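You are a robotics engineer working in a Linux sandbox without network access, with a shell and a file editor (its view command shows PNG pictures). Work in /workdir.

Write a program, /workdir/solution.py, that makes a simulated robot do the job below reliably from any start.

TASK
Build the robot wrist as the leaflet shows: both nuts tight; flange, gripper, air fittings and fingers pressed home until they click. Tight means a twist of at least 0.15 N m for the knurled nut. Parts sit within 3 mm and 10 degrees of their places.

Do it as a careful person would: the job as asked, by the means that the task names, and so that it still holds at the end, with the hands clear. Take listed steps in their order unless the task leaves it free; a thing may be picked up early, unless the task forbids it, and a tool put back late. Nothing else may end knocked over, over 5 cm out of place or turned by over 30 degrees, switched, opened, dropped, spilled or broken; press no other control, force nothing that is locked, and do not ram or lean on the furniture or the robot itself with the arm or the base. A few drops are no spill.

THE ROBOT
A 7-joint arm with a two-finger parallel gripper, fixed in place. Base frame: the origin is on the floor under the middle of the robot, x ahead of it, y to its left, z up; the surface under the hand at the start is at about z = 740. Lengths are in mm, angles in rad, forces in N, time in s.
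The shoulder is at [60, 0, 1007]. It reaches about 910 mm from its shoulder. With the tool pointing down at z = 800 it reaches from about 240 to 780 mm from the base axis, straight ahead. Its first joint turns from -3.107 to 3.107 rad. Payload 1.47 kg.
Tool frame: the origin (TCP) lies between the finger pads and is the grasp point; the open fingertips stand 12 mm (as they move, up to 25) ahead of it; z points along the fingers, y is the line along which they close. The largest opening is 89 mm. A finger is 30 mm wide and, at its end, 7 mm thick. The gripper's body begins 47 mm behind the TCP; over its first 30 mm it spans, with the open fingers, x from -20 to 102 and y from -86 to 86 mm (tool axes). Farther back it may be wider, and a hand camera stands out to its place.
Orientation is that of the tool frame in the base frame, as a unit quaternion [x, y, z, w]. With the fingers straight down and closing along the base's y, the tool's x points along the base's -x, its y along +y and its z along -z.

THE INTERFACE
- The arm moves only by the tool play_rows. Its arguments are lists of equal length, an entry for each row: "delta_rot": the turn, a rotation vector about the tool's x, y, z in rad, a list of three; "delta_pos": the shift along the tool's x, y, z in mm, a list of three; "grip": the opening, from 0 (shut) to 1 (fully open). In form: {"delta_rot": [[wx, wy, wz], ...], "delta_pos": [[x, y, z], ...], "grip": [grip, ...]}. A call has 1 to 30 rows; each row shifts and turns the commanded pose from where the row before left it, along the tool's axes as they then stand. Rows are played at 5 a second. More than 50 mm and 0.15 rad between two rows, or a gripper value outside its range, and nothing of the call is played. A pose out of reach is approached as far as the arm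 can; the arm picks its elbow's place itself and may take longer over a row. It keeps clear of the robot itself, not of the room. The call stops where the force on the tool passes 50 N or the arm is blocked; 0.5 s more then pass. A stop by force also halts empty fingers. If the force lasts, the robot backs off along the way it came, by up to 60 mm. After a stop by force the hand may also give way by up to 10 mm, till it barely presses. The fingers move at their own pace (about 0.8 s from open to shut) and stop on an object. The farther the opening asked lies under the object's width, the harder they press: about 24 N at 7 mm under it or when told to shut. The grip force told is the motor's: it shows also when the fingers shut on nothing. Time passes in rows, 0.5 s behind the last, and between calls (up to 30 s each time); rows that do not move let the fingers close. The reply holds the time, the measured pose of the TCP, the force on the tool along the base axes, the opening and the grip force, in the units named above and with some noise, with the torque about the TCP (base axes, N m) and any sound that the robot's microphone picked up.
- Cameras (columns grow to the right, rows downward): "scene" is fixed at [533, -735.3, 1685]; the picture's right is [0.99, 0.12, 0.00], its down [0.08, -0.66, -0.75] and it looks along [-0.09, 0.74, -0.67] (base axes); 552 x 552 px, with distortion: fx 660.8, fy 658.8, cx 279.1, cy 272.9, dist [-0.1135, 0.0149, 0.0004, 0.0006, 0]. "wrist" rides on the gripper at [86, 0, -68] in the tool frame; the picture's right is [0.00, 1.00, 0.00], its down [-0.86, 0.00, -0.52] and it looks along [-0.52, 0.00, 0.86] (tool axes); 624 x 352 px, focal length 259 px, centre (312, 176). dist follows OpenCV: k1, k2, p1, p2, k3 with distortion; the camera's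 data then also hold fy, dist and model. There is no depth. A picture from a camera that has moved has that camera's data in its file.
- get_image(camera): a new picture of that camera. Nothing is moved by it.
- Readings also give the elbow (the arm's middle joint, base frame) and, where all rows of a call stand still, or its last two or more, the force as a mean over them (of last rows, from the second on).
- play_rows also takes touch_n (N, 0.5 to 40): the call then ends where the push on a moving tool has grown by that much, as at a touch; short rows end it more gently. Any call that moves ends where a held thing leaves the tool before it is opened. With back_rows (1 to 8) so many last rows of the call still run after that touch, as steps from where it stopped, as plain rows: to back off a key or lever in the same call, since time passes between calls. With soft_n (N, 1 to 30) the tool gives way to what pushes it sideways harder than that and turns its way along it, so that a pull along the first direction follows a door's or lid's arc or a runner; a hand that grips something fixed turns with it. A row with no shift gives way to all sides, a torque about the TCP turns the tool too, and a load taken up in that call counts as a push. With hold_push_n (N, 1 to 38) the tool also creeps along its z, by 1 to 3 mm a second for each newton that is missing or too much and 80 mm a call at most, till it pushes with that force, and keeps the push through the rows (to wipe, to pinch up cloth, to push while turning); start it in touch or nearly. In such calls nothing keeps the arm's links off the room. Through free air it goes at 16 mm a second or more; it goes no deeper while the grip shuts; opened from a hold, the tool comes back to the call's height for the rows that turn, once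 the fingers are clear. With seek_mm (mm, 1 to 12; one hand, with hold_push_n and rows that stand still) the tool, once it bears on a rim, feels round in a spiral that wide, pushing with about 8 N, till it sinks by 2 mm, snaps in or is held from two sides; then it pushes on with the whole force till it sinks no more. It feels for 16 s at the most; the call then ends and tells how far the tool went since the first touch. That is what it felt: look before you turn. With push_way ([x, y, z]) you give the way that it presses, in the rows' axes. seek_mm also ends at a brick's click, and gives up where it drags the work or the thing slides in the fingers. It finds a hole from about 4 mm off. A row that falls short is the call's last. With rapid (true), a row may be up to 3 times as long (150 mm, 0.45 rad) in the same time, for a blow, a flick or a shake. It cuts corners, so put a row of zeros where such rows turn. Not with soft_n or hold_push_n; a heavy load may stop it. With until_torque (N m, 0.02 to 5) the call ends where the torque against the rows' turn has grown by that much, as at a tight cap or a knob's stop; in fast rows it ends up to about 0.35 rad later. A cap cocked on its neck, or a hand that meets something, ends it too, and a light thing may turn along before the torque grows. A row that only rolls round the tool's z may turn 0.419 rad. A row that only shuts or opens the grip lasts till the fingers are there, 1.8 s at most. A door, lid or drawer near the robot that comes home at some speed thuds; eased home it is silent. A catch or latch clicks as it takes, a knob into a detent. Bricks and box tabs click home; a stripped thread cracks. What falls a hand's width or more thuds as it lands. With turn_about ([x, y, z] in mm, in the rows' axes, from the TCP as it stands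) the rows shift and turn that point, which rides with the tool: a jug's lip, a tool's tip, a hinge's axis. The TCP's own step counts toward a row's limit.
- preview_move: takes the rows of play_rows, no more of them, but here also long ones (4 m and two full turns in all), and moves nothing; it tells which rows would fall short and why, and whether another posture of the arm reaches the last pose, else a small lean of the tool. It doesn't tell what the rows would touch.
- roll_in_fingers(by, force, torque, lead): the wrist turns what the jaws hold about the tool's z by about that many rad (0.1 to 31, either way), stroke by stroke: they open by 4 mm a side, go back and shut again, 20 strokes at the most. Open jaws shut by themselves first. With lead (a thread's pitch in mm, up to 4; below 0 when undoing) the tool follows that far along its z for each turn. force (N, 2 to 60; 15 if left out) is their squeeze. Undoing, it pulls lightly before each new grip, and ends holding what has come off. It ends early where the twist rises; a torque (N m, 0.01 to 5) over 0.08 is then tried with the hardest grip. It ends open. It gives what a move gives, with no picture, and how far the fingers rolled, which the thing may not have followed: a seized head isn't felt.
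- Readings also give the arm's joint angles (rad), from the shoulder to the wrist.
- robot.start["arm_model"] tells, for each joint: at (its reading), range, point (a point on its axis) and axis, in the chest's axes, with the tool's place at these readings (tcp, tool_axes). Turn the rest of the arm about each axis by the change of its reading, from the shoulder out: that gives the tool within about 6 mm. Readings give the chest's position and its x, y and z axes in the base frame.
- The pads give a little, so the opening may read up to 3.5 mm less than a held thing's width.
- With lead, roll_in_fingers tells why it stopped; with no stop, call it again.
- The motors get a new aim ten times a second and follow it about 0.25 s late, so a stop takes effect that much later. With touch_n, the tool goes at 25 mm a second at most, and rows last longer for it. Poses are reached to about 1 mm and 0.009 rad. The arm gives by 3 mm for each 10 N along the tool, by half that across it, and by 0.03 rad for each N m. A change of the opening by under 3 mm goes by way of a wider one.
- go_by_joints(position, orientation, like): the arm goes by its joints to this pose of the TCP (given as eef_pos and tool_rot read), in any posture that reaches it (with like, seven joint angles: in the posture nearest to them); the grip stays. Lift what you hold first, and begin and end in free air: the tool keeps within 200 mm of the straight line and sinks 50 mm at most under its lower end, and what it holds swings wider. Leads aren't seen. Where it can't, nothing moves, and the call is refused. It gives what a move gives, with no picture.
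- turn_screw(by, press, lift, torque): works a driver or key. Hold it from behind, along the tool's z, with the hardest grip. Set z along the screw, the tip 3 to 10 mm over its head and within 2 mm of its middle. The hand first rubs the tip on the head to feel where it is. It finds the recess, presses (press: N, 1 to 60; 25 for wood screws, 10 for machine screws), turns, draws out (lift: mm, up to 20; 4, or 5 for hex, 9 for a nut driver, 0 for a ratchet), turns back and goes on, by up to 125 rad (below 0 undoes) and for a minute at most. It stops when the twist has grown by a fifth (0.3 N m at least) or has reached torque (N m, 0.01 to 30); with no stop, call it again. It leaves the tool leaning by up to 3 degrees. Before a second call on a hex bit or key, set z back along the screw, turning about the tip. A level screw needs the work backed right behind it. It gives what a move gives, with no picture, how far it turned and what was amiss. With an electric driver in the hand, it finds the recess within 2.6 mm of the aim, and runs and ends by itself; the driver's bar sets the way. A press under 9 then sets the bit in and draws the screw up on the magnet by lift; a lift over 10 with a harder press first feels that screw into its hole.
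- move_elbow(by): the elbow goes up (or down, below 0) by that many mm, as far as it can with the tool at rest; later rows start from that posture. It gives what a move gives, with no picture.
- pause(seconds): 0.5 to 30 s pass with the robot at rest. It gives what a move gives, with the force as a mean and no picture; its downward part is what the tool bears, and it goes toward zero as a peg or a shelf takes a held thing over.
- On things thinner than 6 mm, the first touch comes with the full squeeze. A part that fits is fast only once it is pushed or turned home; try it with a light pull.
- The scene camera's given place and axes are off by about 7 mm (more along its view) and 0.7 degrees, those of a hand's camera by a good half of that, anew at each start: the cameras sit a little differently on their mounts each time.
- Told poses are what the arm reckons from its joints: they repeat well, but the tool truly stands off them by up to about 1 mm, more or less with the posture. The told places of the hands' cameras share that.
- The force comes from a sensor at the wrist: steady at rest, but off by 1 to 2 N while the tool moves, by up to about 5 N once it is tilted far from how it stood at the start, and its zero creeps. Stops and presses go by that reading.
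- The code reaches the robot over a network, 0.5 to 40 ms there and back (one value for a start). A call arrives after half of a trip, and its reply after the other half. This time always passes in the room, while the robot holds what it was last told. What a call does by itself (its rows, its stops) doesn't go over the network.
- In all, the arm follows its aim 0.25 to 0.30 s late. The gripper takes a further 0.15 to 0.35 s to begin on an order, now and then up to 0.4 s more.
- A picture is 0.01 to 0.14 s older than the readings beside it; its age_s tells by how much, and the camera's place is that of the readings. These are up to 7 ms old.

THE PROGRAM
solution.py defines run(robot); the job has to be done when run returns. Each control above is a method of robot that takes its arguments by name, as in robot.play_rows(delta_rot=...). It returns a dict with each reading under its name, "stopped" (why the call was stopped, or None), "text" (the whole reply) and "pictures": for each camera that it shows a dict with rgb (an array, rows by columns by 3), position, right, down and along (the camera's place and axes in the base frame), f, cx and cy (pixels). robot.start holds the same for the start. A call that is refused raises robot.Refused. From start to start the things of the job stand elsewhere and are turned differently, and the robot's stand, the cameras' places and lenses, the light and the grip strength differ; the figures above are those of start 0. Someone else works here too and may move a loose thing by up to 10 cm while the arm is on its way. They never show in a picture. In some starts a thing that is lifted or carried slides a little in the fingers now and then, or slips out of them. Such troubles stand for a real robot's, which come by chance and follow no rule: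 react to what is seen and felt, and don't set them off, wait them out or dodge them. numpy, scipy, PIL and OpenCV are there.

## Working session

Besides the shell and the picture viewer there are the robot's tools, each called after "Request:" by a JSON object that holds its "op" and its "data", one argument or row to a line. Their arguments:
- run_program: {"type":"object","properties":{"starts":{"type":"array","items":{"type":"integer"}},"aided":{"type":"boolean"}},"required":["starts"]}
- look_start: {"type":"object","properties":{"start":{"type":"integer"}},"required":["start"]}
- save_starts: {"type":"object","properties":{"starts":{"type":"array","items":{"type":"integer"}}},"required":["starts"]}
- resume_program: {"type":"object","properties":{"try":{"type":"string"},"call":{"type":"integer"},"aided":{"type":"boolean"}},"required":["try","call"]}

Start 0 reads:
t: 0.0
eef_pos: [361.4, 148.7, 1133.3]
tool_rot: [0.0, 1.0, -0.001, 0.001]
force: [0.0, 0.0, 0.0]
ft_torque: [0.0, 0.0, 0.0]
opening: 88.9
grasp_force: 0.3
joint angles: [1.138, -0.529, -0.469, 1.988, -0.232, 1.632, -2.429]
elbow: [36.9, -107.1, 1283.8]
chest position: [-0.1, 0.0, 1007.0]
chest axes: [[1.0, 0.0, 0.0], [0.0, 1.0, 0.0], [0.0, 0.0, 1.0]]
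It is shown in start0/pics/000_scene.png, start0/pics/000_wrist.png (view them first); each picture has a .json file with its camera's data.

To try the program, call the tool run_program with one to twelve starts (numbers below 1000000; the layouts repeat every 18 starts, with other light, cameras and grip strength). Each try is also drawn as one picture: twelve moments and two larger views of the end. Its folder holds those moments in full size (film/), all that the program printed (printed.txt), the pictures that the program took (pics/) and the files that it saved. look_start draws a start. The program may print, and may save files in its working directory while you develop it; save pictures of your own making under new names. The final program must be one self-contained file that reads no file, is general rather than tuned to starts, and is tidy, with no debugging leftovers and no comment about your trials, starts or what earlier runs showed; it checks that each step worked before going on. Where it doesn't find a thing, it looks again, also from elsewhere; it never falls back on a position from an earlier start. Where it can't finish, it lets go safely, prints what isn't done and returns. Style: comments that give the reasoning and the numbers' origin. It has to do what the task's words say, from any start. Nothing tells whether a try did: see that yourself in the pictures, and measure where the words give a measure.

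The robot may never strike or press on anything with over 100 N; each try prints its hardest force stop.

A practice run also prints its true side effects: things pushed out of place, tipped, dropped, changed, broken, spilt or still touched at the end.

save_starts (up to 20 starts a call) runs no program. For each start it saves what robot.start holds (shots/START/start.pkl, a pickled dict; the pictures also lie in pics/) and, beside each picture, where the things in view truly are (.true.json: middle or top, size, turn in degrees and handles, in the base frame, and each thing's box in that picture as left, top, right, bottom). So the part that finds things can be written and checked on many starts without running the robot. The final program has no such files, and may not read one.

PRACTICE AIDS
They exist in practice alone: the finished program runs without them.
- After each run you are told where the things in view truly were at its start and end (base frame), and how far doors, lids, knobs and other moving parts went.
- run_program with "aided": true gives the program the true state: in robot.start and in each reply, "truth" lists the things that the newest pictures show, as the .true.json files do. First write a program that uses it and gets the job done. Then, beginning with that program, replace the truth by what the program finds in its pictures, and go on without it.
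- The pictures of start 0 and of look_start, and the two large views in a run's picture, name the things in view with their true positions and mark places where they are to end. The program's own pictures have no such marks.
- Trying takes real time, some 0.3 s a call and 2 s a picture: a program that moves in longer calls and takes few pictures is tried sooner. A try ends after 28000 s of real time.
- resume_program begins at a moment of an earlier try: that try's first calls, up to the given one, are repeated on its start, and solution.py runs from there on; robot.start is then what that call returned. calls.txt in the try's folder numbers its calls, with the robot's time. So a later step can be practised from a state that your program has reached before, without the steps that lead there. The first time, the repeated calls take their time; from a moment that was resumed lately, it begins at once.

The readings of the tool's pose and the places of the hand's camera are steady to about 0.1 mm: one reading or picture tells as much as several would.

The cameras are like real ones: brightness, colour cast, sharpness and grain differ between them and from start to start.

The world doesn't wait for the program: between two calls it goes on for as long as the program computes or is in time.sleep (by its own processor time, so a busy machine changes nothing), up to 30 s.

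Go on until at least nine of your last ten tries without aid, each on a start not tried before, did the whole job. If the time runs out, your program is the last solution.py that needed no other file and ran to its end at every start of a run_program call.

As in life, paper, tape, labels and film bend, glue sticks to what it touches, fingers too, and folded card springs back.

```bash
cd /workdir && ls -laR . | head -50 && cat start0/pics/*.json; nproc; free -g; python3 -c "import cv2, scipy, numpy; print(cv2.__version__, scipy.__version__, numpy.__version__)"
```

```text
.:
total 16
drwxr-xr-x  4 agent agent 4096 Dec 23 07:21 .
drwxr-xr-x 22 root  root  4096 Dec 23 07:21 ..
drwxr-xr-x  2 agent agent 4096 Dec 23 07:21 pics
drwxr-xr-x  3 agent agent 4096 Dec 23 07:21 start0

./pics:
total 8
drwxr-xr-x 2 agent agent 4096 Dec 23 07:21 .
drwxr-xr-x 4 agent agent 4096 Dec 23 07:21 ..

./start0:
total 12
drwxr-xr-x 3 agent agent 4096 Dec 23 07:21 .
drwxr-xr-x 4 agent agent 4096 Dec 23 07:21 ..
drwxr-xr-x 2 agent agent 4096 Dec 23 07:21 pics

./start0/pics:
total 724
drwxr-xr-x 2 agent agent   4096 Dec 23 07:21 .
drwxr-xr-x 3 agent agent   4096 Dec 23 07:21 ..
-rw-r--r-- 1 agent agent    274 Jan  1  1970 000_scene.json
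-rw-r--r-- 1 agent agent 435888 Jan  1  1970 000_scene.png
-rw-r--r-- 1 agent agent    195 Jan  1  1970 000_wrist.json
-rw-r--r-- 1 agent agent 285047 Jan  1  1970 000_wrist.png
{"position": [533.0, -735.3, 1685.0], "right": [0.9922, 0.1249, 0.0], "down": [0.0833, -0.6615, -0.7453], "along": [-0.0931, 0.7395, -0.6667], "f": 660.8, "cx": 279.1, "cy": 272.9, "fy": 658.8, "dist": [-0.1135, 0.0149, 0.0004, 0.0006, 0], "model": "radial", "age_s": 0.091}{"position": [274.9, 148.8, 1200.9], "right": [-0.0011, 1.0, -0.0025], "down": [0.8549, 0.0023, 0.5188], "along": [0.5188, -0.0016, -0.8549], "f": 259.0, "cx": 312.0, "cy": 176.0, "age_s": 0.034}2
               total        used        free      shared  buff/cache   available
Mem:               3           0           3           0           0           3
Swap:              0           0           0
4.12.0 1.16.1 2.3.5
```

View /workdir/start0/pics/000_scene.png

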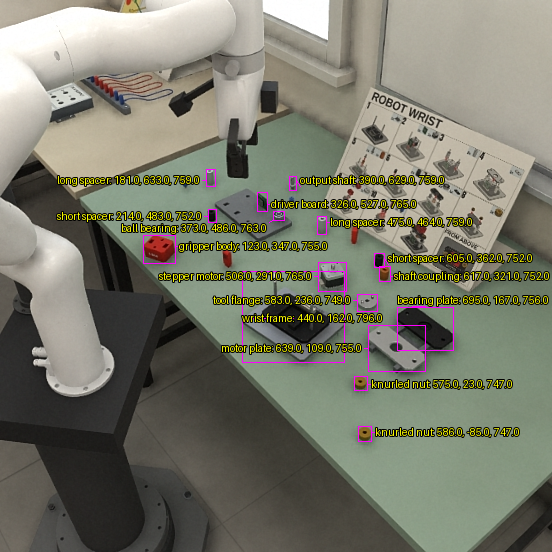

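View /workdir/start0/pics/000_wrist.png

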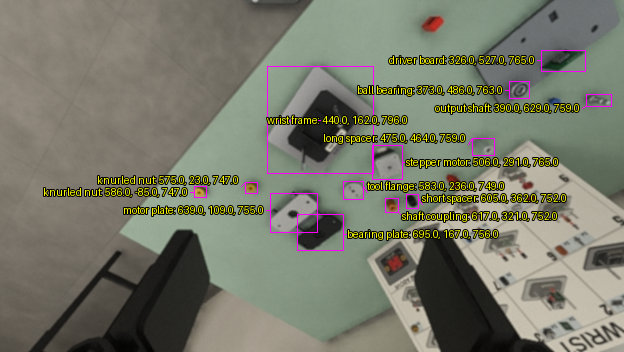

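Request:
{"op": "save_starts", "data": {
  "starts": [0,1,2,3,4,5,6,7,8,9,10,11,12,13,14,15,16,17]
}}

```text
shots/0: start.pkl, pics/000_scene.true.json, pics/000_wrist.true.json
shots/1: start.pkl, pics/000_scene.true.json, pics/000_wrist.true.json
shots/2: start.pkl, pics/000_scene.true.json, pics/000_wrist.true.json
shots/3: start.pkl, pics/000_scene.true.json, pics/000_wrist.true.json
shots/4: start.pkl, pics/000_scene.true.json, pics/000_wrist.true.json
shots/5: start.pkl, pics/000_scene.true.json, pics/000_wrist.true.json
shots/6: start.pkl, pics/000_scene.true.json, pics/000_wrist.true.json
shots/7: start.pkl, pics/000_scene.true.json, pics/000_wrist.true.json
shots/8: start.pkl, pics/000_scene.true.json, pics/000_wrist.true.json
shots/9: start.pkl, pics/000_scene.true.json, pics/000_wrist.true.json
shots/10: start.pkl, pics/000_scene.true.json, pics/000_wrist.true.json
shots/11: start.pkl, pics/000_scene.true.json, pics/000_wrist.true.json
shots/12: start.pkl, pics/000_scene.true.json, pics/000_wrist.true.json
shots/13: start.pkl, pics/000_scene.true.json, pics/000_wrist.true.json
shots/14: start.pkl, pics/000_scene.true.json, pics/000_wrist.true.json
shots/15: start.pkl, pics/000_scene.true.json, pics/000_wrist.true.json
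shots/16: start.pkl, pics/000_scene.true.json, pics/000_wrist.true.json
shots/17: start.pkl, pics/000_scene.true.json, pics/000_wrist.true.json
```

```bash
cd /workdir && ls -R shots | head -30; ls pics | head; cat shots/0/*.true.json 2>/dev/null | head -200
```

```text
shots:
0
1
10
11
12
13
14
15
16
17
2
3
4
5
6
7
8
9

shots/0:
pics
start.pkl

shots/0/pics:
000_scene.json
000_scene.png
000_scene.true.json
000_wrist.json
000_wrist.png
```

```bash
cd /workdir && cat shots/0/pics/000_scene.true.json; echo; cat shots/0/pics/000_wrist.true.json; python3 -c "
import pickle
d=pickle.load(open('shots/0/start.pkl','rb'))
for k,v in d.items():
    if k!='pictures': print(k,v)
for k,v in d['pictures'].items():
    print(k,{a:(b if a!='rgb' else b.shape) for a,b in v.items()})
"
```

```text
{"time_s": 0.0, "things": [{"name": "wrist frame", "centre": [440.0, 162.0, 796.0], "size": [160.0, 130.0, 113.0], "yaw": 145.0, "tilt": 0, "foot_top_z": [740.0, 853.0], "box": [242, 271, 344, 362]}, {"name": "stepper motor", "centre": [506.0, 291.0, 765.0], "size": [42.0, 49.0, 51.0], "yaw": 115.0, "tilt": 0, "foot_top_z": [740.0, 791.0], "box": [318, 262, 346, 291]}, {"name": "driver board", "centre": [326.0, 527.0, 765.0], "size": [36.0, 8.0, 42.0], "yaw": -45.0, "tilt": 2, "foot_top_z": [744.0, 786.0], "box": [257, 192, 267, 211]}, {"name": "long spacer", "centre": [475.0, 464.0, 759.0], "size": [18.0, 18.0, 38.0], "yaw": -118.0, "tilt": 0, "foot_top_z": [740.0, 778.0], "box": [317, 216, 326, 234]}, {"name": "short spacer", "centre": [214.0, 483.0, 752.0], "size": [18.0, 18.0, 24.0], "yaw": -89.0, "tilt": 0, "foot_top_z": [740.0, 764.0], "box": [208, 209, 216, 222]}, {"name": "long spacer", "centre": [181.0, 633.0, 759.0], "size": [18.0, 18.0, 38.0], "yaw": -113.0, "tilt": 0, "foot_top_z":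 [740.0, 778.0], "box": [206, 169, 215, 186]}, {"name": "short spacer", "centre": [605.0, 362.0, 752.0], "size": [18.0, 18.0, 24.0], "yaw": -126.0, "tilt": 0, "foot_top_z": [740.0, 764.0], "box": [374, 253, 384, 267]}, {"name": "motor plate", "centre": [639.0, 109.0, 755.0], "size": [114.0, 52.0, 6.0], "yaw": -44.0, "tilt": 0, "foot_top_z": [752.0, 758.0], "box": [368, 325, 425, 371]}, {"name": "bearing plate", "centre": [695.0, 167.0, 756.0], "size": [114.0, 52.0, 8.0], "yaw": -44.0, "tilt": 0, "foot_top_z": [752.0, 760.0], "box": [397, 307, 453, 350]}, {"name": "shaft coupling", "centre": [617.0, 321.0, 752.0], "size": [20.0, 20.0, 24.0], "yaw": -38.0, "tilt": 0, "foot_top_z": [740.0, 764.0], "box": [379, 266, 390, 281]}, {"name": "output shaft", "centre": [390.0, 629.0, 759.0], "size": [16.0, 16.0, 38.0], "yaw": -24.0, "tilt": 0, "foot_top_z": [740.0, 778.0], "box": [289, 176, 296, 190]}, {"name": "ball bearing", "centre": [373.0, 486.0, 763.0], "size": [26.0, 26.0, 8.0], "yaw": -45.0, "tilt": 0, "foot_top_z": [759.0, 767.0], "box": [273, 211, 284, 220]}, {"name": "knurled nut", "centre": [575.0, 23.0, 747.0], "size": [22.0, 22.0, 13.0], "yaw": -81.0, "tilt": 0, "foot_top_z": [740.0, 753.0], "box": [354, 376, 367, 390]}, {"name": "knurled nut", "centre": [586.0, -85.0, 747.0], "size": [22.0, 22.0, 13.0], "yaw": 57.0, "tilt": 0, "foot_top_z": [740.0, 753.0], "box": [358, 426, 371, 441]}, {"name": "tool flange", "centre": [583.0, 236.0, 749.0], "size": [40.0, 40.0, 17.0], "yaw": 39.0, "tilt": 0, "foot_top_z": [740.0, 757.0], "box": [357, 294, 377, 311]}, {"name": "gripper body", "centre": [123.0, 347.0, 755.0], "size": [56.0, 46.0, 30.0], "yaw": 160.0, "tilt": 0, "foot_top_z": [740.0, 770.0], "box": [143, 235, 175, 263]}]}
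{"time_s": 0.0, "things": [{"name": "wrist frame", "centre": [440.0, 162.0, 796.0], "size": [160.0, 130.0, 113.0], "yaw": 145.0, "tilt": 0, "foot_top_z": [740.0, 853.0], "box": [267, 66, 373, 173]}, {"name": "stepper motor", "centre": [506.0, 291.0, 765.0], "size": [42.0, 49.0, 51.0], "yaw": 115.0, "tilt": 0, "foot_top_z": [740.0, 791.0], "box": [372, 145, 402, 179]}, {"name": "driver board", "centre": [326.0, 527.0, 765.0], "size": [36.0, 8.0, 42.0], "yaw": -45.0, "tilt": 2, "foot_top_z": [744.0, 786.0], "box": [541, 50, 585, 71]}, {"name": "long spacer", "centre": [475.0, 464.0, 759.0], "size": [18.0, 18.0, 38.0], "yaw": -118.0, "tilt": 0, "foot_top_z": [740.0, 778.0], "box": [472, 138, 494, 155]}, {"name": "short spacer", "centre": [214.0, 483.0, 752.0], "size": [18.0, 18.0, 24.0], "yaw": -89.0, "tilt": 0, "foot_top_z": [740.0, 764.0]}, {"name": "long spacer", "centre": [181.0, 633.0, 759.0], "size": [18.0, 18.0, 38.0], "yaw": -113.0, "tilt": 0, "foot_top_z": [740.0, 778.0]}, {"name": "short spacer", "centre": [605.0, 362.0, 752.0], "size": [18.0, 18.0, 24.0], "yaw": -126.0, "tilt": 0, "foot_top_z": [740.0, 764.0], "box": [406, 194, 418, 208]}, {"name": "motor plate", "centre": [639.0, 109.0, 755.0], "size": [114.0, 52.0, 6.0], "yaw": -44.0, "tilt": 0, "foot_top_z": [752.0, 758.0], "box": [270, 193, 317, 232]}, {"name": "bearing plate", "centre": [695.0, 167.0, 756.0], "size": [114.0, 52.0, 8.0], "yaw": -44.0, "tilt": 0, "foot_top_z": [752.0, 760.0], "box": [297, 214, 343, 250]}, {"name": "shaft coupling", "centre": [617.0, 321.0, 752.0], "size": [20.0, 20.0, 24.0], "yaw": -38.0, "tilt": 0, "foot_top_z": [740.0, 764.0], "box": [385, 198, 398, 212]}, {"name": "output shaft", "centre": [390.0, 629.0, 759.0], "size": [16.0, 16.0, 38.0], "yaw": -24.0, "tilt": 0, "foot_top_z":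 [740.0, 778.0], "box": [586, 94, 611, 106]}, {"name": "ball bearing", "centre": [373.0, 486.0, 763.0], "size": [26.0, 26.0, 8.0], "yaw": -45.0, "tilt": 0, "foot_top_z": [759.0, 767.0], "box": [509, 81, 529, 98]}, {"name": "knurled nut", "centre": [575.0, 23.0, 747.0], "size": [22.0, 22.0, 13.0], "yaw": -81.0, "tilt": 0, "foot_top_z": [740.0, 753.0], "box": [245, 182, 257, 193]}, {"name": "knurled nut", "centre": [586.0, -85.0, 747.0], "size": [22.0, 22.0, 13.0], "yaw": 57.0, "tilt": 0, "foot_top_z": [740.0, 753.0], "box": [194, 186, 206, 197]}, {"name": "tool flange", "centre": [583.0, 236.0, 749.0], "size": [40.0, 40.0, 17.0], "yaw": 39.0, "tilt": 0, "foot_top_z": [740.0, 757.0], "box": [343, 181, 363, 199]}, {"name": "gripper body", "centre": [123.0, 347.0, 755.0], "size": [56.0, 46.0, 30.0], "yaw": 160.0, "tilt": 0, "foot_top_z": [740.0, 770.0]}]}stopped None
text t: 0.0
eef_pos: [361.4, 148.7, 1133.3]
tool_rot: [0.0, 1.0, -0.001, 0.001]
force: [0.0, 0.0, 0.0]
ft_torque: [0.0, 0.0, 0.0]
opening: 88.9
grasp_force: 0.3
joint angles: [1.138, -0.529, -0.469, 1.988, -0.232, 1.632, -2.429]
elbow: [36.9, -107.1, 1283.8]
chest position: [-0.1, 0.0, 1007.0]
chest axes: [[1.0, 0.0, 0.0], [0.0, 1.0, 0.0], [0.0, 0.0, 1.0]]
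t 0.0
eef_pos [361.4, 148.7, 1133.3]
tool_rot [0.0, 1.0, -0.001, 0.001]
force [0.0, 0.0, 0.0]
ft_torque [0.0, 0.0, 0.0]
opening 88.9
grasp_force 0.3
joint angles [1.138, -0.529, -0.469, 1.988, -0.232, 1.632, -2.429]
elbow [36.9, -107.1, 1283.8]
chest position [-0.1, 0.0, 1007.0]
chest axes [[1.0, 0.0, 0.0], [0.0, 1.0, 0.0], [0.0, 0.0, 1.0]]
arm_model {'at': [1.1383, -0.52849, -0.46862, 1.98758, -0.23195, 1.63241, -2.43002], 'range': [[-3.05433, 3.05433], [-2.02458, 2.05949], [-3.05433, 3.05433], [-0.05236, 3.15905], [-3.05433, 3.05433], [-1.65806, 3.10669], [-3.05433, 3.05433]], 'point': [[60.0, 0.0, 0.0], [60.0, 0.0, 0.0], [-1.9, -134.2, 253.0], [36.6, -107.4, 276.6], [303.4, 99.5, 373.1], [303.4, 99.5, 373.1], [361.1, 149.0, 276.2]], 'axis': [[0.0, 0.0, 1.0], [-0.908, 0.4191, 0.0], [-0.2113, -0.4579, 0.8635], [-0.6466, 0.728, 0.2278], [0.7558, 0.6519, 0.0619], [-0.653, 0.7573, -0.0018], [0.0014, -0.0011, -1.0]], 'slides': [False, False, False, False, False, False, False], 'tcp': [361.3, 148.8, 126.4], 'tool_axes': [[-1.0, 0.0, -0.0014], [0.0, 1.0, -0.0011], [0.0014, -0.0011, -1.0]]}
scene {'position': array([ 533. , -735.3, 1685. ]), 'right': array([0.9922, 0.1249, 0.    ]), 'down': array([ 0.0833, -0.6615, -0.7453]), 'along': array([-0.0931,  0.7395, -0.6667]), 'f': 660.8, 'cx': 279.1, 'cy': 272.9, 'fy': 658.8, 'dist': array([-0.1135,  0.0149,  0.0004,  0.0006,  0.    ]), 'model': 'radial', 'age_s': 0.091, 'rgb': (552, 552, 3)}
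wrist {'position': array([ 274.9,  148.8, 1200.9]), 'right': array([-0.0011,  1.    , -0.0025]), 'down': array([0.8549, 0.0023, 0.5188]), 'along': array([ 0.5188, -0.0016, -0.8549]), 'f': 259.0, 'cx': 312.0, 'cy': 176.0, 'age_s': 0.034, 'rgb': (352, 624, 3)}
```

```bash
cd /workdir && mkdir -p tmp && python3 -c "
import cv2, numpy as np
ims=[cv2.imread(f'shots/{i}/pics/000_scene.png') for i in range(18)]
for k in range(3):
    g=np.vstack([np.hstack(ims[k*6+r*3:k*6+r*3+3]) for r in range(2)])
    cv2.imwrite(f'tmp/sc{k}.png',g)
ims=[cv2.imread(f'shots/{i}/pics/000_wrist.png') for i in range(18)]
for k in range(2):
    g=np.vstack([np.hstack(ims[k*9+r*3:k*9+r*3+3]) for r in range(3)])
    cv2.imwrite(f'tmp/wr{k}.png',g)
"
```

```text
(no output)
```

View /workdir/tmp/sc0.png

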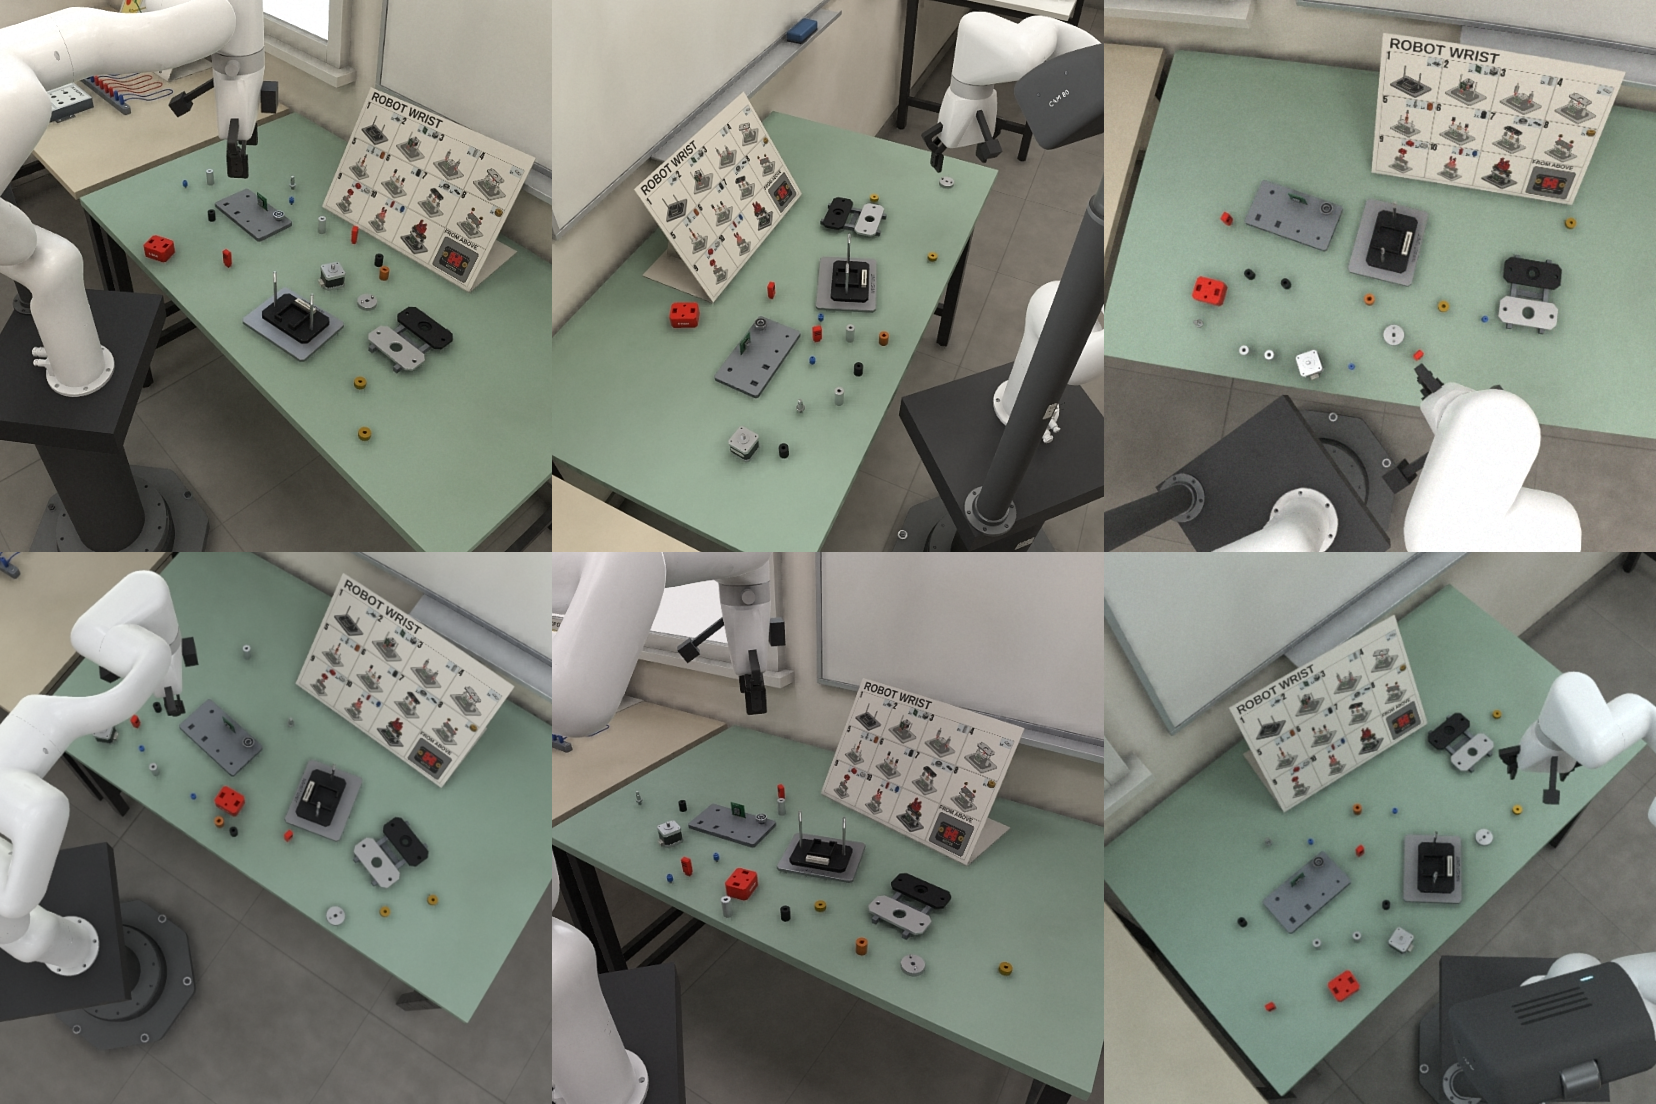

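View /workdir/tmp/sc1.png

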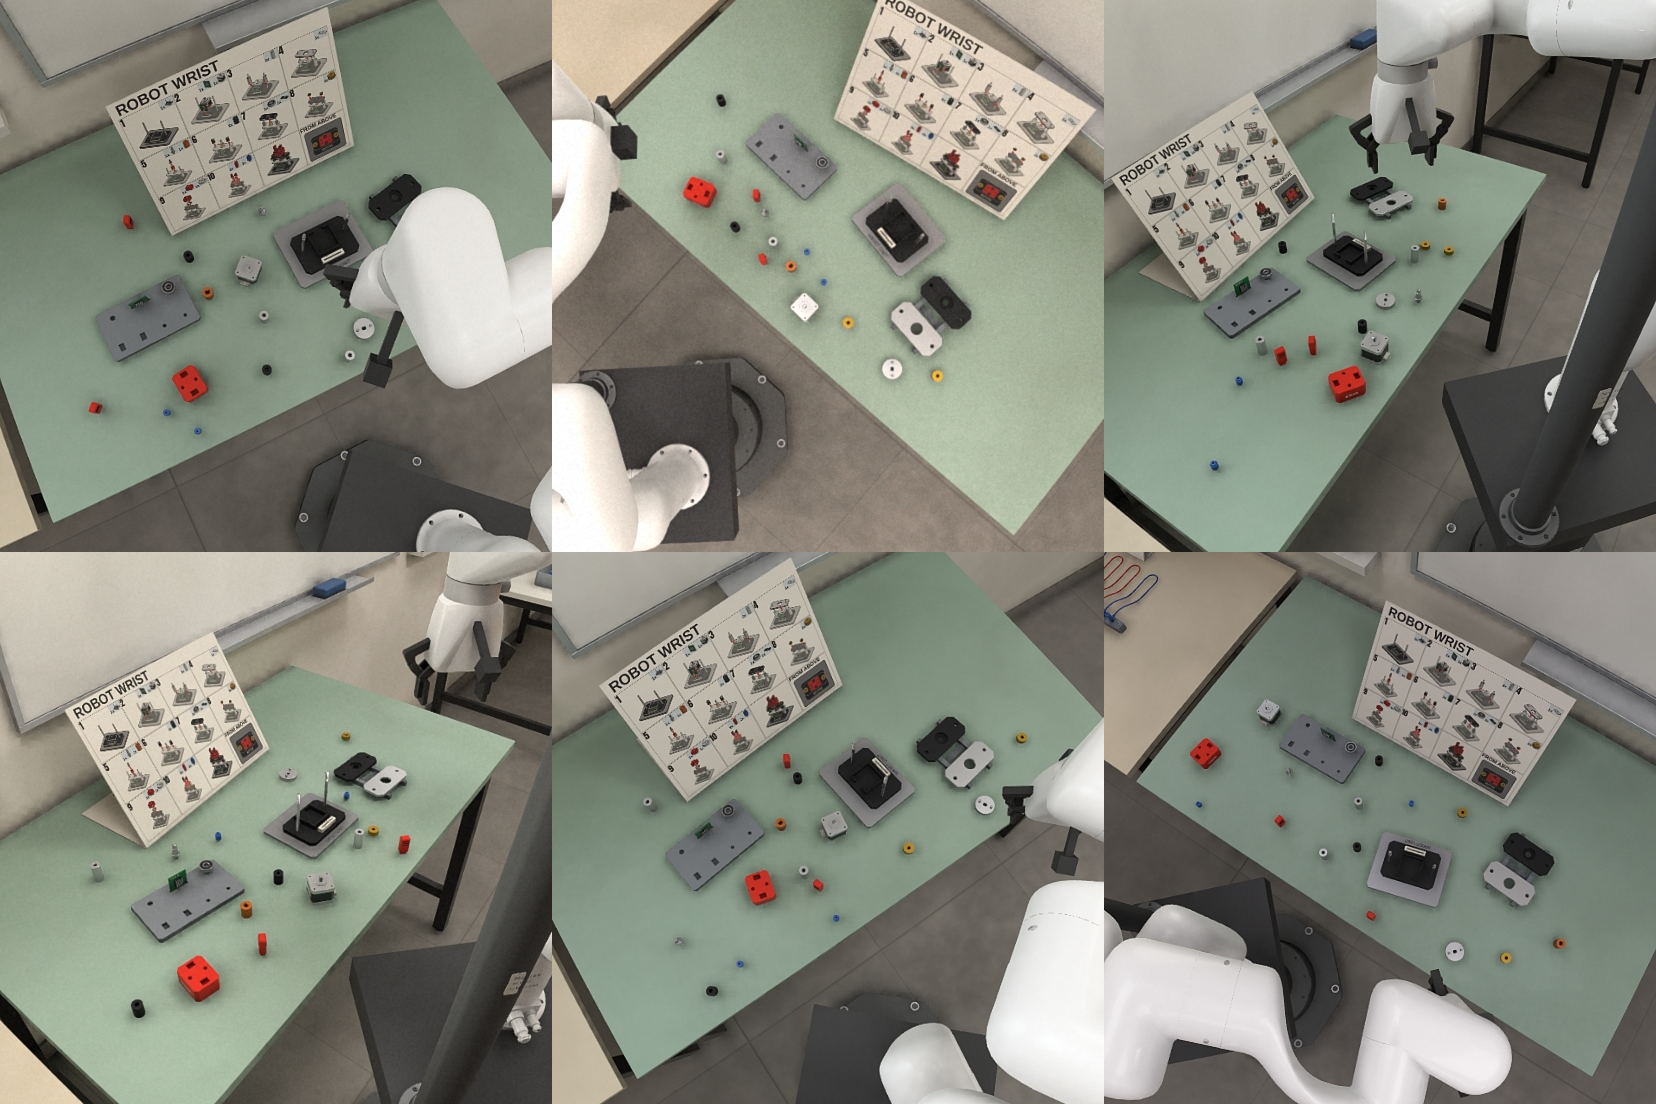

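View /workdir/tmp/sc2.png

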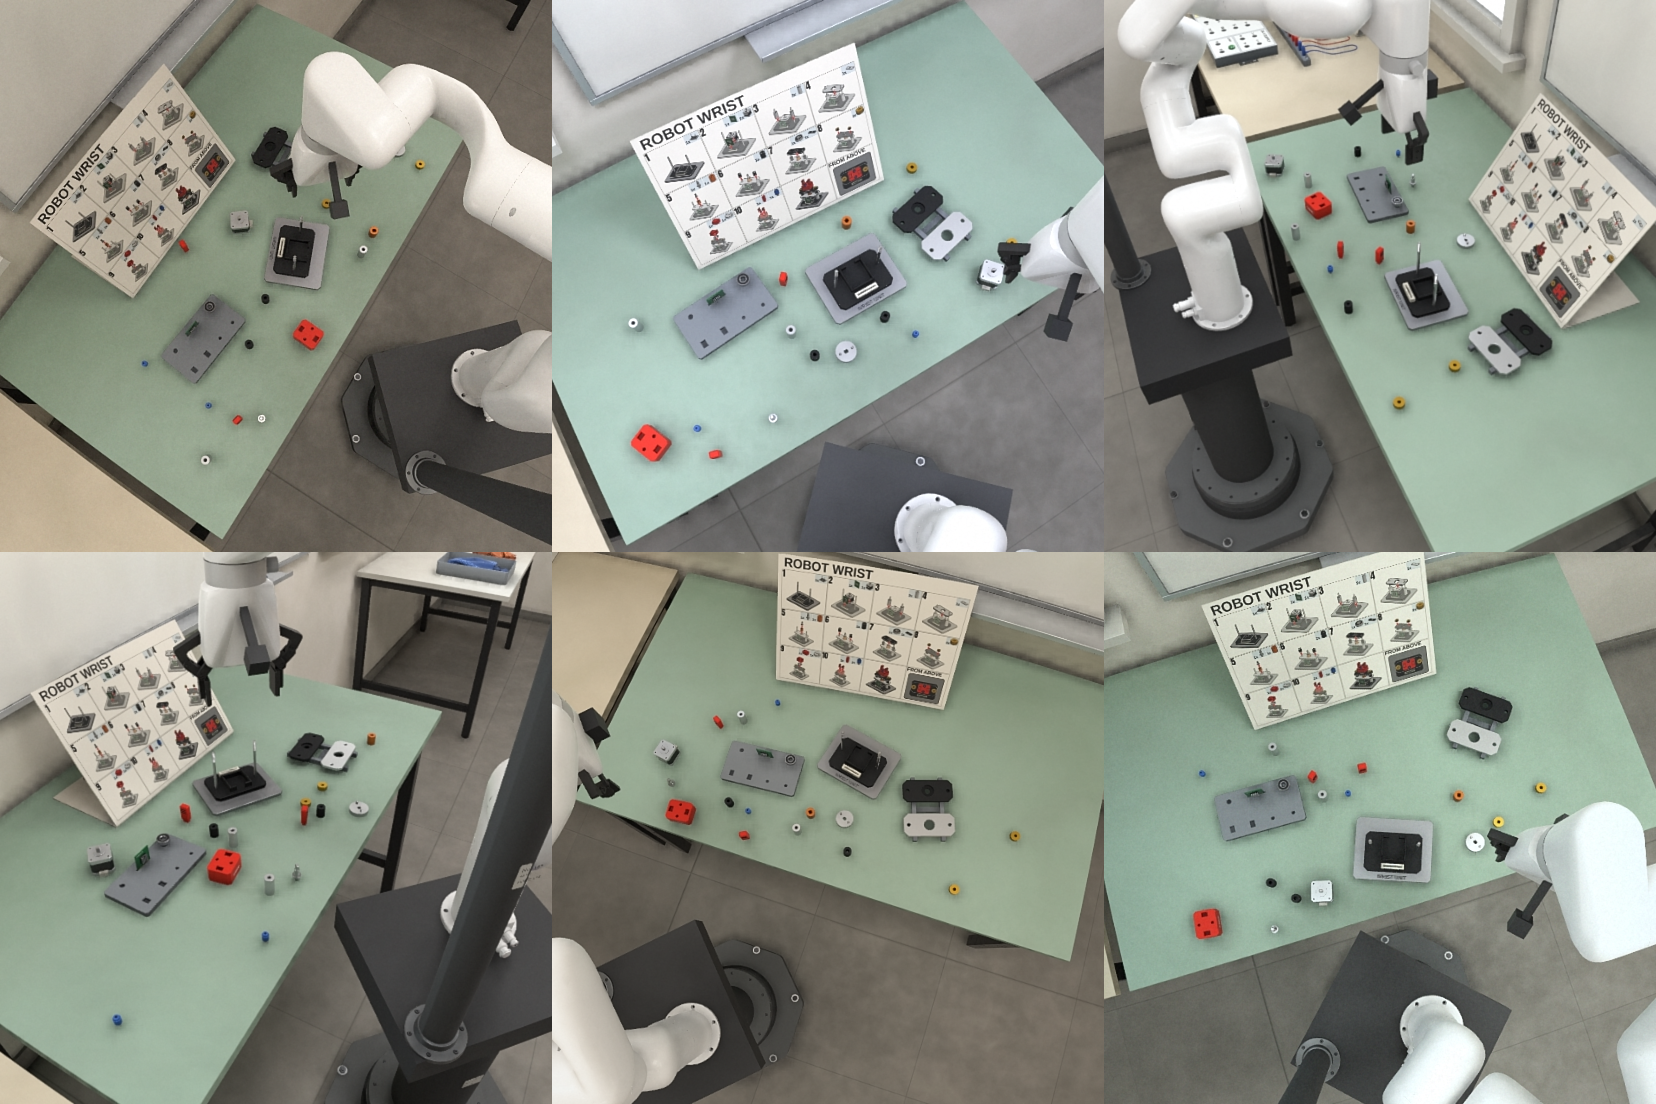

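```bash
cd /workdir && python3 -c "
import pickle, json, numpy as np
for s in range(18):
    d=pickle.load(open(f'shots/{s}/start.pkl','rb'))
    T=json.load(open(f'shots/{s}/pics/000_scene.true.json'))['things']
    T2=json.load(open(f'shots/{s}/pics/000_wrist.true.json'))['things']
    fr=[t for t in T if t['name']=='wrist frame'][0]
    r=[np.hypot(*t['centre'][:2]) for t in T]
    w=d['pictures']['wrist']
    print(s,d['eef_pos'],d['tool_rot'],d['chest position'],len(T),len(T2),fr['centre'],fr['yaw'],fr['foot_top_z'],'r %.0f %.0f'%(min(r),max(r)), w['f'],w['rgb'].shape, w.get('dist'), d['pictures']['scene']['rgb'].shape)
"
```

```text
0 [361.4, 148.7, 1133.3] [0.0, 1.0, -0.001, 0.001] [-0.1, 0.0, 1007.0] 16 16 [440.0, 162.0, 796.0] 145.0 [740.0, 853.0] r 368 740 259.0 (352, 624, 3) None (552, 552, 3)
1 [422.0, 7.8, 1076.7] [0.0, 1.0, -0.001, 0.0] [-0.1, -0.2, 1007.0] 16 16 [479.0, 206.0, 796.0] -24.0 [740.0, 853.0] r 359 757 259.0 (352, 624, 3) None (552, 552, 3)
2 [369.2, 12.7, 1096.6] [0.0, 1.0, 0.0, 0.001] [-0.0, 0.2, 1006.9] 16 16 [506.0, 338.0, 796.0] 39.0 [740.0, 853.0] r 330 841 259.0 (352, 624, 3) None (552, 552, 3)
3 [389.9, 364.7, 1103.5] [0.0, 1.0, -0.001, 0.0] [-0.1, -0.1, 1006.9] 16 16 [655.0, 222.0, 796.0] -122.0 [740.0, 853.0] r 463 840 259.0 (352, 624, 3) None (552, 552, 3)
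4 [351.0, 402.3, 1124.2] [0.0, 1.0, 0.0, 0.0] [0.0, 0.0, 1006.9] 16 16 [472.0, 436.0, 796.0] -29.0 [740.0, 853.0] r 409 758 259.0 (352, 624, 3) None (552, 552, 3)
5 [460.6, 57.1, 1045.2] [0.0, 1.0, 0.0, 0.0] [-0.1, -0.1, 1007.0] 16 16 [360.0, 236.0, 796.0] 0.0 [740.0, 853.0] r 355 775 259.0 (352, 624, 3) None (552, 552, 3)
6 [333.0, 272.7, 1130.9] [0.0, 1.0, 0.0, 0.0] [0.1, 0.0, 1006.9] 16 16 [521.0, 388.0, 796.0] -44.0 [740.0, 853.0] r 423 753 259.0 (352, 624, 3) None (552, 552, 3)
7 [77.6, 501.8, 1071.1] [-0.001, 1.0, -0.001, 0.0] [-0.0, -0.1, 1007.1] 16 16 [531.0, 464.0, 796.0] -55.0 [740.0, 853.0] r 455 791 259.0 (352, 624, 3) None (552, 552, 3)
8 [399.5, 233.7, 1061.8] [0.0, 1.0, 0.0, 0.0] [-0.1, -0.1, 1007.1] 16 16 [524.0, 314.0, 796.0] 36.0 [740.0, 853.0] r 407 799 259.0 (352, 624, 3) None (552, 552, 3)
9 [376.2, 37.7, 1089.9] [0.0, 1.0, 0.0, 0.0] [0.0, -0.0, 1007.0] 16 16 [492.0, 225.0, 796.0] -46.0 [740.0, 853.0] r 386 809 259.0 (352, 624, 3) None (552, 552, 3)
10 [486.1, -83.0, 1031.9] [0.0, 1.0, 0.0, 0.0] [0.0, -0.1, 1007.0] 16 16 [613.0, 194.0, 796.0] 50.0 [740.0, 853.0] r 431 780 259.0 (352, 624, 3) None (552, 552, 3)
11 [443.3, -133.4, 1047.9] [0.0, 1.0, -0.001, -0.001] [-0.0, -0.0, 1007.1] 16 16 [477.0, 165.0, 796.0] 150.0 [740.0, 853.0] r 382 753 259.0 (352, 624, 3) None (552, 552, 3)
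12 [442.9, 285.9, 1059.2] [0.0, 1.0, 0.0, 0.0] [-0.2, 0.1, 1007.0] 16 16 [429.0, 323.0, 796.0] 158.0 [740.0, 853.0] r 417 783 259.0 (352, 624, 3) None (552, 552, 3)
13 [436.8, -29.4, 1059.6] [-0.001, 1.0, -0.001, 0.0] [0.1, -0.1, 1007.0] 16 16 [477.0, 237.0, 796.0] -45.0 [740.0, 853.0] r 364 763 259.0 (352, 624, 3) None (552, 552, 3)
14 [419.2, -90.0, 1108.2] [-0.001, 1.0, -0.001, -0.001] [0.1, -0.1, 1007.1] 16 16 [455.0, -142.0, 796.0] -95.0 [740.0, 853.0] r 297 669 259.0 (352, 624, 3) None (552, 552, 3)
15 [283.2, 336.3, 1103.6] [0.0, 1.0, 0.0, 0.0] [0.0, -0.0, 1007.0] 16 16 [529.0, 304.0, 796.0] 101.0 [740.0, 853.0] r 355 702 259.0 (352, 624, 3) None (552, 552, 3)
16 [202.5, 442.1, 1108.5] [0.0, 1.0, 0.0, 0.0] [0.1, 0.1, 1007.1] 16 16 [655.0, 380.0, 796.0] -58.0 [740.0, 853.0] r 509 887 259.0 (352, 624, 3) None (552, 552, 3)
17 [369.1, 27.8, 1084.8] [0.0, 1.0, 0.001, 0.0] [-0.0, -0.1, 1007.2] 16 16 [342.0, 233.0, 796.0] -66.0 [740.0, 853.0] r 373 745 259.0 (352, 624, 3) None (552, 552, 3)
```

```bash
cd /workdir && cat > geo.py <<'EOF'
import numpy as np, cv2, json, pickle
from scipy.spatial.transform import Rotation as Rot
def K_of(c):
    return np.array([[c['f'],0,c['cx']],[0,c.get('fy',c['f']),c['cy']],[0,0,1.]])
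def R_of(c): return np.array([c['right'],c['down'],c['along']],float)
def proj(c,P):
    P=np.atleast_2d(P).astype(float)
    X=(P-np.array(c['position']))@R_of(c).T
    d=np.array(c.get('dist',np.zeros(5)),float)
    uv,_=cv2.projectPoints(X,np.zeros(3),np.zeros(3),K_of(c),d)
    return uv[:,0]
def rays(c,uv):
    uv=np.atleast_2d(uv).astype(float)
    d=np.array(c.get('dist',np.zeros(5)),float)
    n=cv2.undistortPoints(uv[:,None],K_of(c),d)[:,0]
    return np.c_[n,np.ones(len(n))]@R_of(c)
def hit(c,uv,z):
    r=rays(c,uv); p=np.array(c['position'])
    return p+r*((z-p[2])/r[:,2])[:,None]
EOF
python3 -c "
from geo import *
np.set_printoptions(precision=1,suppress=True)
for s in range(18):
    T=json.load(open(f'shots/{s}/pics/000_scene.true.json'))['things']
    print(s,[(t['name'],round(np.hypot(t['centre'][0],t['centre'][1]))) for t in T if np.hypot(*t['centre'][:2])>760])
c=pickle.load(open('shots/0/start.pkl','rb'))['pictures']['scene']
print(hit(c,[(324,206),(470,291)],740))
for z in (900,920,940,960,980,1000): print(z,hit(c,[(371,88),(533,155)],z))
"

```

```text
0 []
1 []
2 [('knurled nut', 841)]
3 [('long spacer', 826), ('bearing plate', 815), ('knurled nut', 840)]
4 []
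5 [('knurled nut', 775)]
6 []
7 [('short spacer', 791)]
8 [('bearing plate', 799)]
9 [('knurled nut', 809)]
10 [('long spacer', 780), ('knurled nut', 780)]
11 []
12 [('bearing plate', 783)]
13 [('knurled nut', 763)]
14 []
15 []
16 [('bearing plate', 794), ('knurled nut', 887)]
17 []
[[478.5 568.6 740. ]
 [805.9 306.3 740. ]]
900 [[572.3 894.5 900. ]
 [948.4 610.4 900. ]]
920 [[571.3 853.  920. ]
 [937.8 576.1 920. ]]
940 [[570.3 811.4 940. ]
 [927.3 541.8 940. ]]
960 [[569.3 769.9 960. ]
 [916.7 507.5 960. ]]
980 [[568.3 728.4 980. ]
 [906.1 473.2 980. ]]
1000 [[ 567.3  686.9 1000. ]
 [ 895.5  438.9 1000. ]]
```

```bash
cd /workdir && cat > lib.py <<'EOF'
import numpy as np, cv2, json, pickle, time
from scipy.spatial.transform import Rotation as Rot
np.set_printoptions(precision=2,suppress=True,linewidth=200)
def down(yaw):
    # tool pointing down; yaw = direction of the tool's x in the base frame
    c,s=np.cos(yaw),np.sin(yaw)
    x=np.array([c,s,0]);z=np.array([0,0,-1.]);return np.c_[x,np.cross(z,x),z]
CAMR=np.array([[0,1,0],[-0.8553,0,-0.5182],[-0.5182,0,0.8553]]).T
CAMP=np.array([86.,0,-68])
class Arm:
    def __init__(s,robot):
        s.r=robot; s.take(robot.start); s.g=min(1,robot.start['opening']/89); s.n=0
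    def take(s,d):
        s.d=d; s.p=np.array(d['eef_pos'],float); s.R=Rot.from_quat(d['tool_rot']).as_matrix(); return d
    def rows(s,p,R,g=None,step=45,rs=0.14,n=None):
        R=s.R if R is None else R
        dp=np.array(p,float)-s.p; rv=Rot.from_matrix(s.R.T@R).as_rotvec()
        n=n or max(1,int(np.ceil(max(np.linalg.norm(dp)/step,np.linalg.norm(rv)/rs))))
        dr=[];ds=[]
        for i in range(n):
            Ri=s.R@Rot.from_rotvec(rv*i/n).as_matrix()
            dr.append((rv/n).tolist()); ds.append((Ri.T@dp/n).tolist())
        return dr,ds
    def go(s,p,R=None,g=None,step=45,rs=0.14,still=0,n=None,**kw):
        if g is not None: s.g=g
        dr,ds=s.rows(p,R,g,step,rs,n)
        dr+=[[0,0,0]]*still; ds+=[[0,0,0]]*still
        for i in range(0,len(dr),30):
            d=s.take(s.r.play_rows(delta_rot=dr[i:i+30],delta_pos=ds[i:i+30],grip=[s.g]*len(dr[i:i+30]),**kw))
            if d['stopped']: break
        return d
    def pic(s,cam='wrist'):
        d=s.r.get_image(camera=cam); return d
EOF
cat > solution.py <<'EOF'
import sys; sys.path.insert(0,'/workdir')
from lib import *
def run(robot):
    a=Arm(robot)
    print([m for m in dir(robot) if not m.startswith('__')])
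    A=np.array([478.5,568.6,740]);B=np.array([805.9,306.3,740])
    u=(B-A)/np.linalg.norm(B-A); h=np.array([-u[1],u[0],0]); v=h*0.47+np.array([0,0,.883])
    n=np.cross(u,v)
    al=-n; ri=u; dn=np.cross(al,ri)
    for flip in (1,):
      Rc=np.c_[ri*-1,dn*-1,al]
      R=Rc@CAMR.T
      print(R)
      for (uu,vv,dist) in [(210,170,330),(105,235,170),(210,235,170),(315,235,170),(315,150,170),(210,150,170),(105,150,170)]:
        c=A+u*uu+v*vv+n*dist
        p=c-R@CAMP
        d=a.go(p,R)
        print(p,d['text'],d.keys(), d['pictures'].keys())
        d=a.pic(); print(d['text'],d.keys())
EOF
python3 -c "
from lib import *
A=np.array([478.5,568.6,740]);B=np.array([805.9,306.3,740])
u=(B-A)/np.linalg.norm(B-A); h=np.array([-u[1],u[0],0]); v=h*0.47+np.array([0,0,.883])
n=np.cross(u,v); print(n)
al=-n; ri=u; dn=np.cross(al,ri)
for s in (1,-1):
  R=np.c_[ri*s,dn*s,al]@CAMR.T; print(R)
"
```

```text
[-0.55 -0.69  0.47]
[[-0.03  0.78  0.62]
 [-0.04 -0.63  0.78]
 [ 1.    0.    0.06]]
[[-0.54 -0.78  0.32]
 [-0.67  0.63  0.4 ]
 [-0.51  0.   -0.86]]
```

Request:
{"op": "run_program", "data": {
  "starts": [0],
  "aided": true
}}

```text
start 0: the program ran to its end; ended at 11 s after 14 calls; force stops 0; side effects: none; picture: runs/002_start0/film.png
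truly, at the start (base frame, mm): wrist frame middle [440.0, 162.0, 796.0], turned 145.0 degrees; stepper motor middle [506.0, 291.0, 765.0], turned 115.0 degrees; driver board middle [326.0, 527.0, 765.0], turned -45.0 degrees; long spacer middle [475.0, 464.0, 759.0], turned -118.0 degrees; short spacer middle [214.0, 483.0, 752.0], turned -89.0 degrees; long spacer middle [181.0, 633.0, 759.0], turned -113.0 degrees; short spacer middle [605.0, 362.0, 752.0], turned -126.0 degrees; motor plate middle [639.0, 109.0, 755.0], turned -44.0 degrees; bearing plate middle [695.0, 167.0, 756.0], turned -44.0 degrees; shaft coupling middle [617.0, 321.0, 752.0], turned -38.0 degrees; output shaft middle [390.0, 629.0, 759.0], turned -24.0 degrees; ball bearing middle [373.0, 486.0, 763.0], turned -45.0 degrees; knurled nut middle [575.0, 23.0, 747.0], turned -81.0 degrees; knurled nut middle [586.0, -85.0, 747.0], turned 57.0 degrees; tool flange middle [583.0, 236.0, 749.0], turned 39.0 degrees; gripper body middle [123.0, 347.0, 755.0], turned 160.0 degrees
truly, at the end (base frame, mm): wrist frame middle [440.0, 162.0, 796.0], turned 145.0 degrees; stepper motor middle [506.0, 291.0, 765.0], turned 115.0 degrees; driver board middle [326.0, 527.0, 765.0], turned -45.0 degrees; long spacer middle [181.0, 633.0, 759.0], turned -113.0 degrees; short spacer middle [605.0, 362.0, 752.0], turned -126.0 degrees; motor plate middle [639.0, 109.0, 755.0], turned -44.0 degrees; bearing plate middle [695.0, 167.0, 756.0], turned -44.0 degrees; shaft coupling middle [617.0, 321.0, 752.0], turned -38.0 degrees; knurled nut middle [575.0, 23.0, 747.0], turned -81.0 degrees; knurled nut middle [586.0, -85.0, 747.0], turned 57.0 degrees; tool flange middle [583.0, 236.0, 749.0],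 turned 39.0 degrees; gripper finger middle [550.0, 432.0, 761.0], turned 172.0 degrees; air fitting middle [121.0, 608.0, 750.0], turned 53.0 degrees; wrist leaflet middle [692.0, 497.0, 873.0], turned -39.0 degrees; wrist parts holder middle [308.0, 508.0, 752.0], turned -45.0 degrees; plate rest middle [667.0, 138.0, 746.0], turned -44.0 degrees
que: [0.05, 0.12, 0.06]
opening: 88.9
grasp_force: 0.1
joint angles: [3.039, -1.442, -1.421, 1.059, -1.574, 1.227, -3.065]
elbow: [353.1, 22.0, 1051.9]
out of reach, approached as far as the arm can: row 5 (row 5: joint 1, 7 at its end (1 is at the shoulder); short by 25.0 mm and 0.0 rad)
joints allow a turn about the tool's z of: [6.109, 0.0]
chest position: [-0.1, 0.0, 1007.0]
chest axes: [[1.0, 0.0, 0.0], [0.0, 1.0, 0.0], [0.0, 0.0, 1.0]] dict_keys(['stopped', 'text', 't', 'eef_pos', 'tool_rot', 'force', 'ft_torque', 'opening', 'grasp_force', 'joint angles', 'elbow', 'out of reach, approached as far as the arm can', "joints allow a turn about the tool's z of", 'chest position', 'chest axes', 'truth', 'pictures']) dict_keys([])
taken dict_keys(['stopped', 'text', 'taken', 'truth', 'pictures'])
[660.59 460.01 937.9 ] t: 9.1
eef_pos: [661.3, 459.0, 937.8]
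tool_rot: [-0.414, 0.87, 0.113, 0.242]
force: [1.0, 0.0, -0.7]
ft_torque: [0.03, 0.09, 0.03]
opening: 88.9
grasp_force: 0.1
joint angles: [3.03, -1.426, -1.466, 1.258, -1.616, 1.196, -2.85]
elbow: [353.0, 20.0, 1055.0]
joints allow a turn about the tool's z of: [5.934, -0.175]
chest position: [-0.1, -0.1, 1007.0]
chest axes: [[1.0, 0.0, 0.0], [0.0, 1.0, 0.0001], [0.0, -0.0001, 1.0]] dict_keys(['stopped', 'text', 't', 'eef_pos', 'tool_rot', 'force', 'ft_torque', 'opening', 'grasp_force', 'joint angles', 'elbow', "joints allow a turn about the tool's z of", 'chest position', 'chest axes', 'truth', 'pictures']) dict_keys([])
taken dict_keys(['stopped', 'text', 'taken', 'truth', 'pictures'])
[578.64 525.66 937.9 ] t: 10.8
eef_pos: [618.5, 493.8, 937.7]
tool_rot: [-0.417, 0.869, 0.116, 0.24]
force: [0.9, 0.4, -0.8]
ft_torque: [-0.01, 0.08, 0.02]
opening: 88.9
grasp_force: 0.1
joint angles: [3.056, -1.316, -1.59, 1.335, -1.52, 1.108, -2.74]
elbow: [347.0, 27.8, 1080.0]
out of reach, approached as far as the arm can: row 2 (row 2: joint 1 at its end (1 is at the shoulder); short by 15.0 mm and 0.0 rad)
joints allow a turn about the tool's z of: [5.76, -0.175]
chest position: [-0.1, 0.0, 1007.0]
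chest axes: [[1.0, 0.0, 0.0], [0.0, 1.0, 0.0], [0.0, 0.0, 1.0]] dict_keys(['stopped', 'text', 't', 'eef_pos', 'tool_rot', 'force', 'ft_torque', 'opening', 'grasp_force', 'joint angles', 'elbow', 'out of reach, approached as far as the arm can', "joints allow a turn about the tool's z of", 'chest position', 'chest axes', 'truth', 'pictures']) dict_keys([])
taken dict_keys(['stopped', 'text', 'taken', 'truth', 'pictures'])
```

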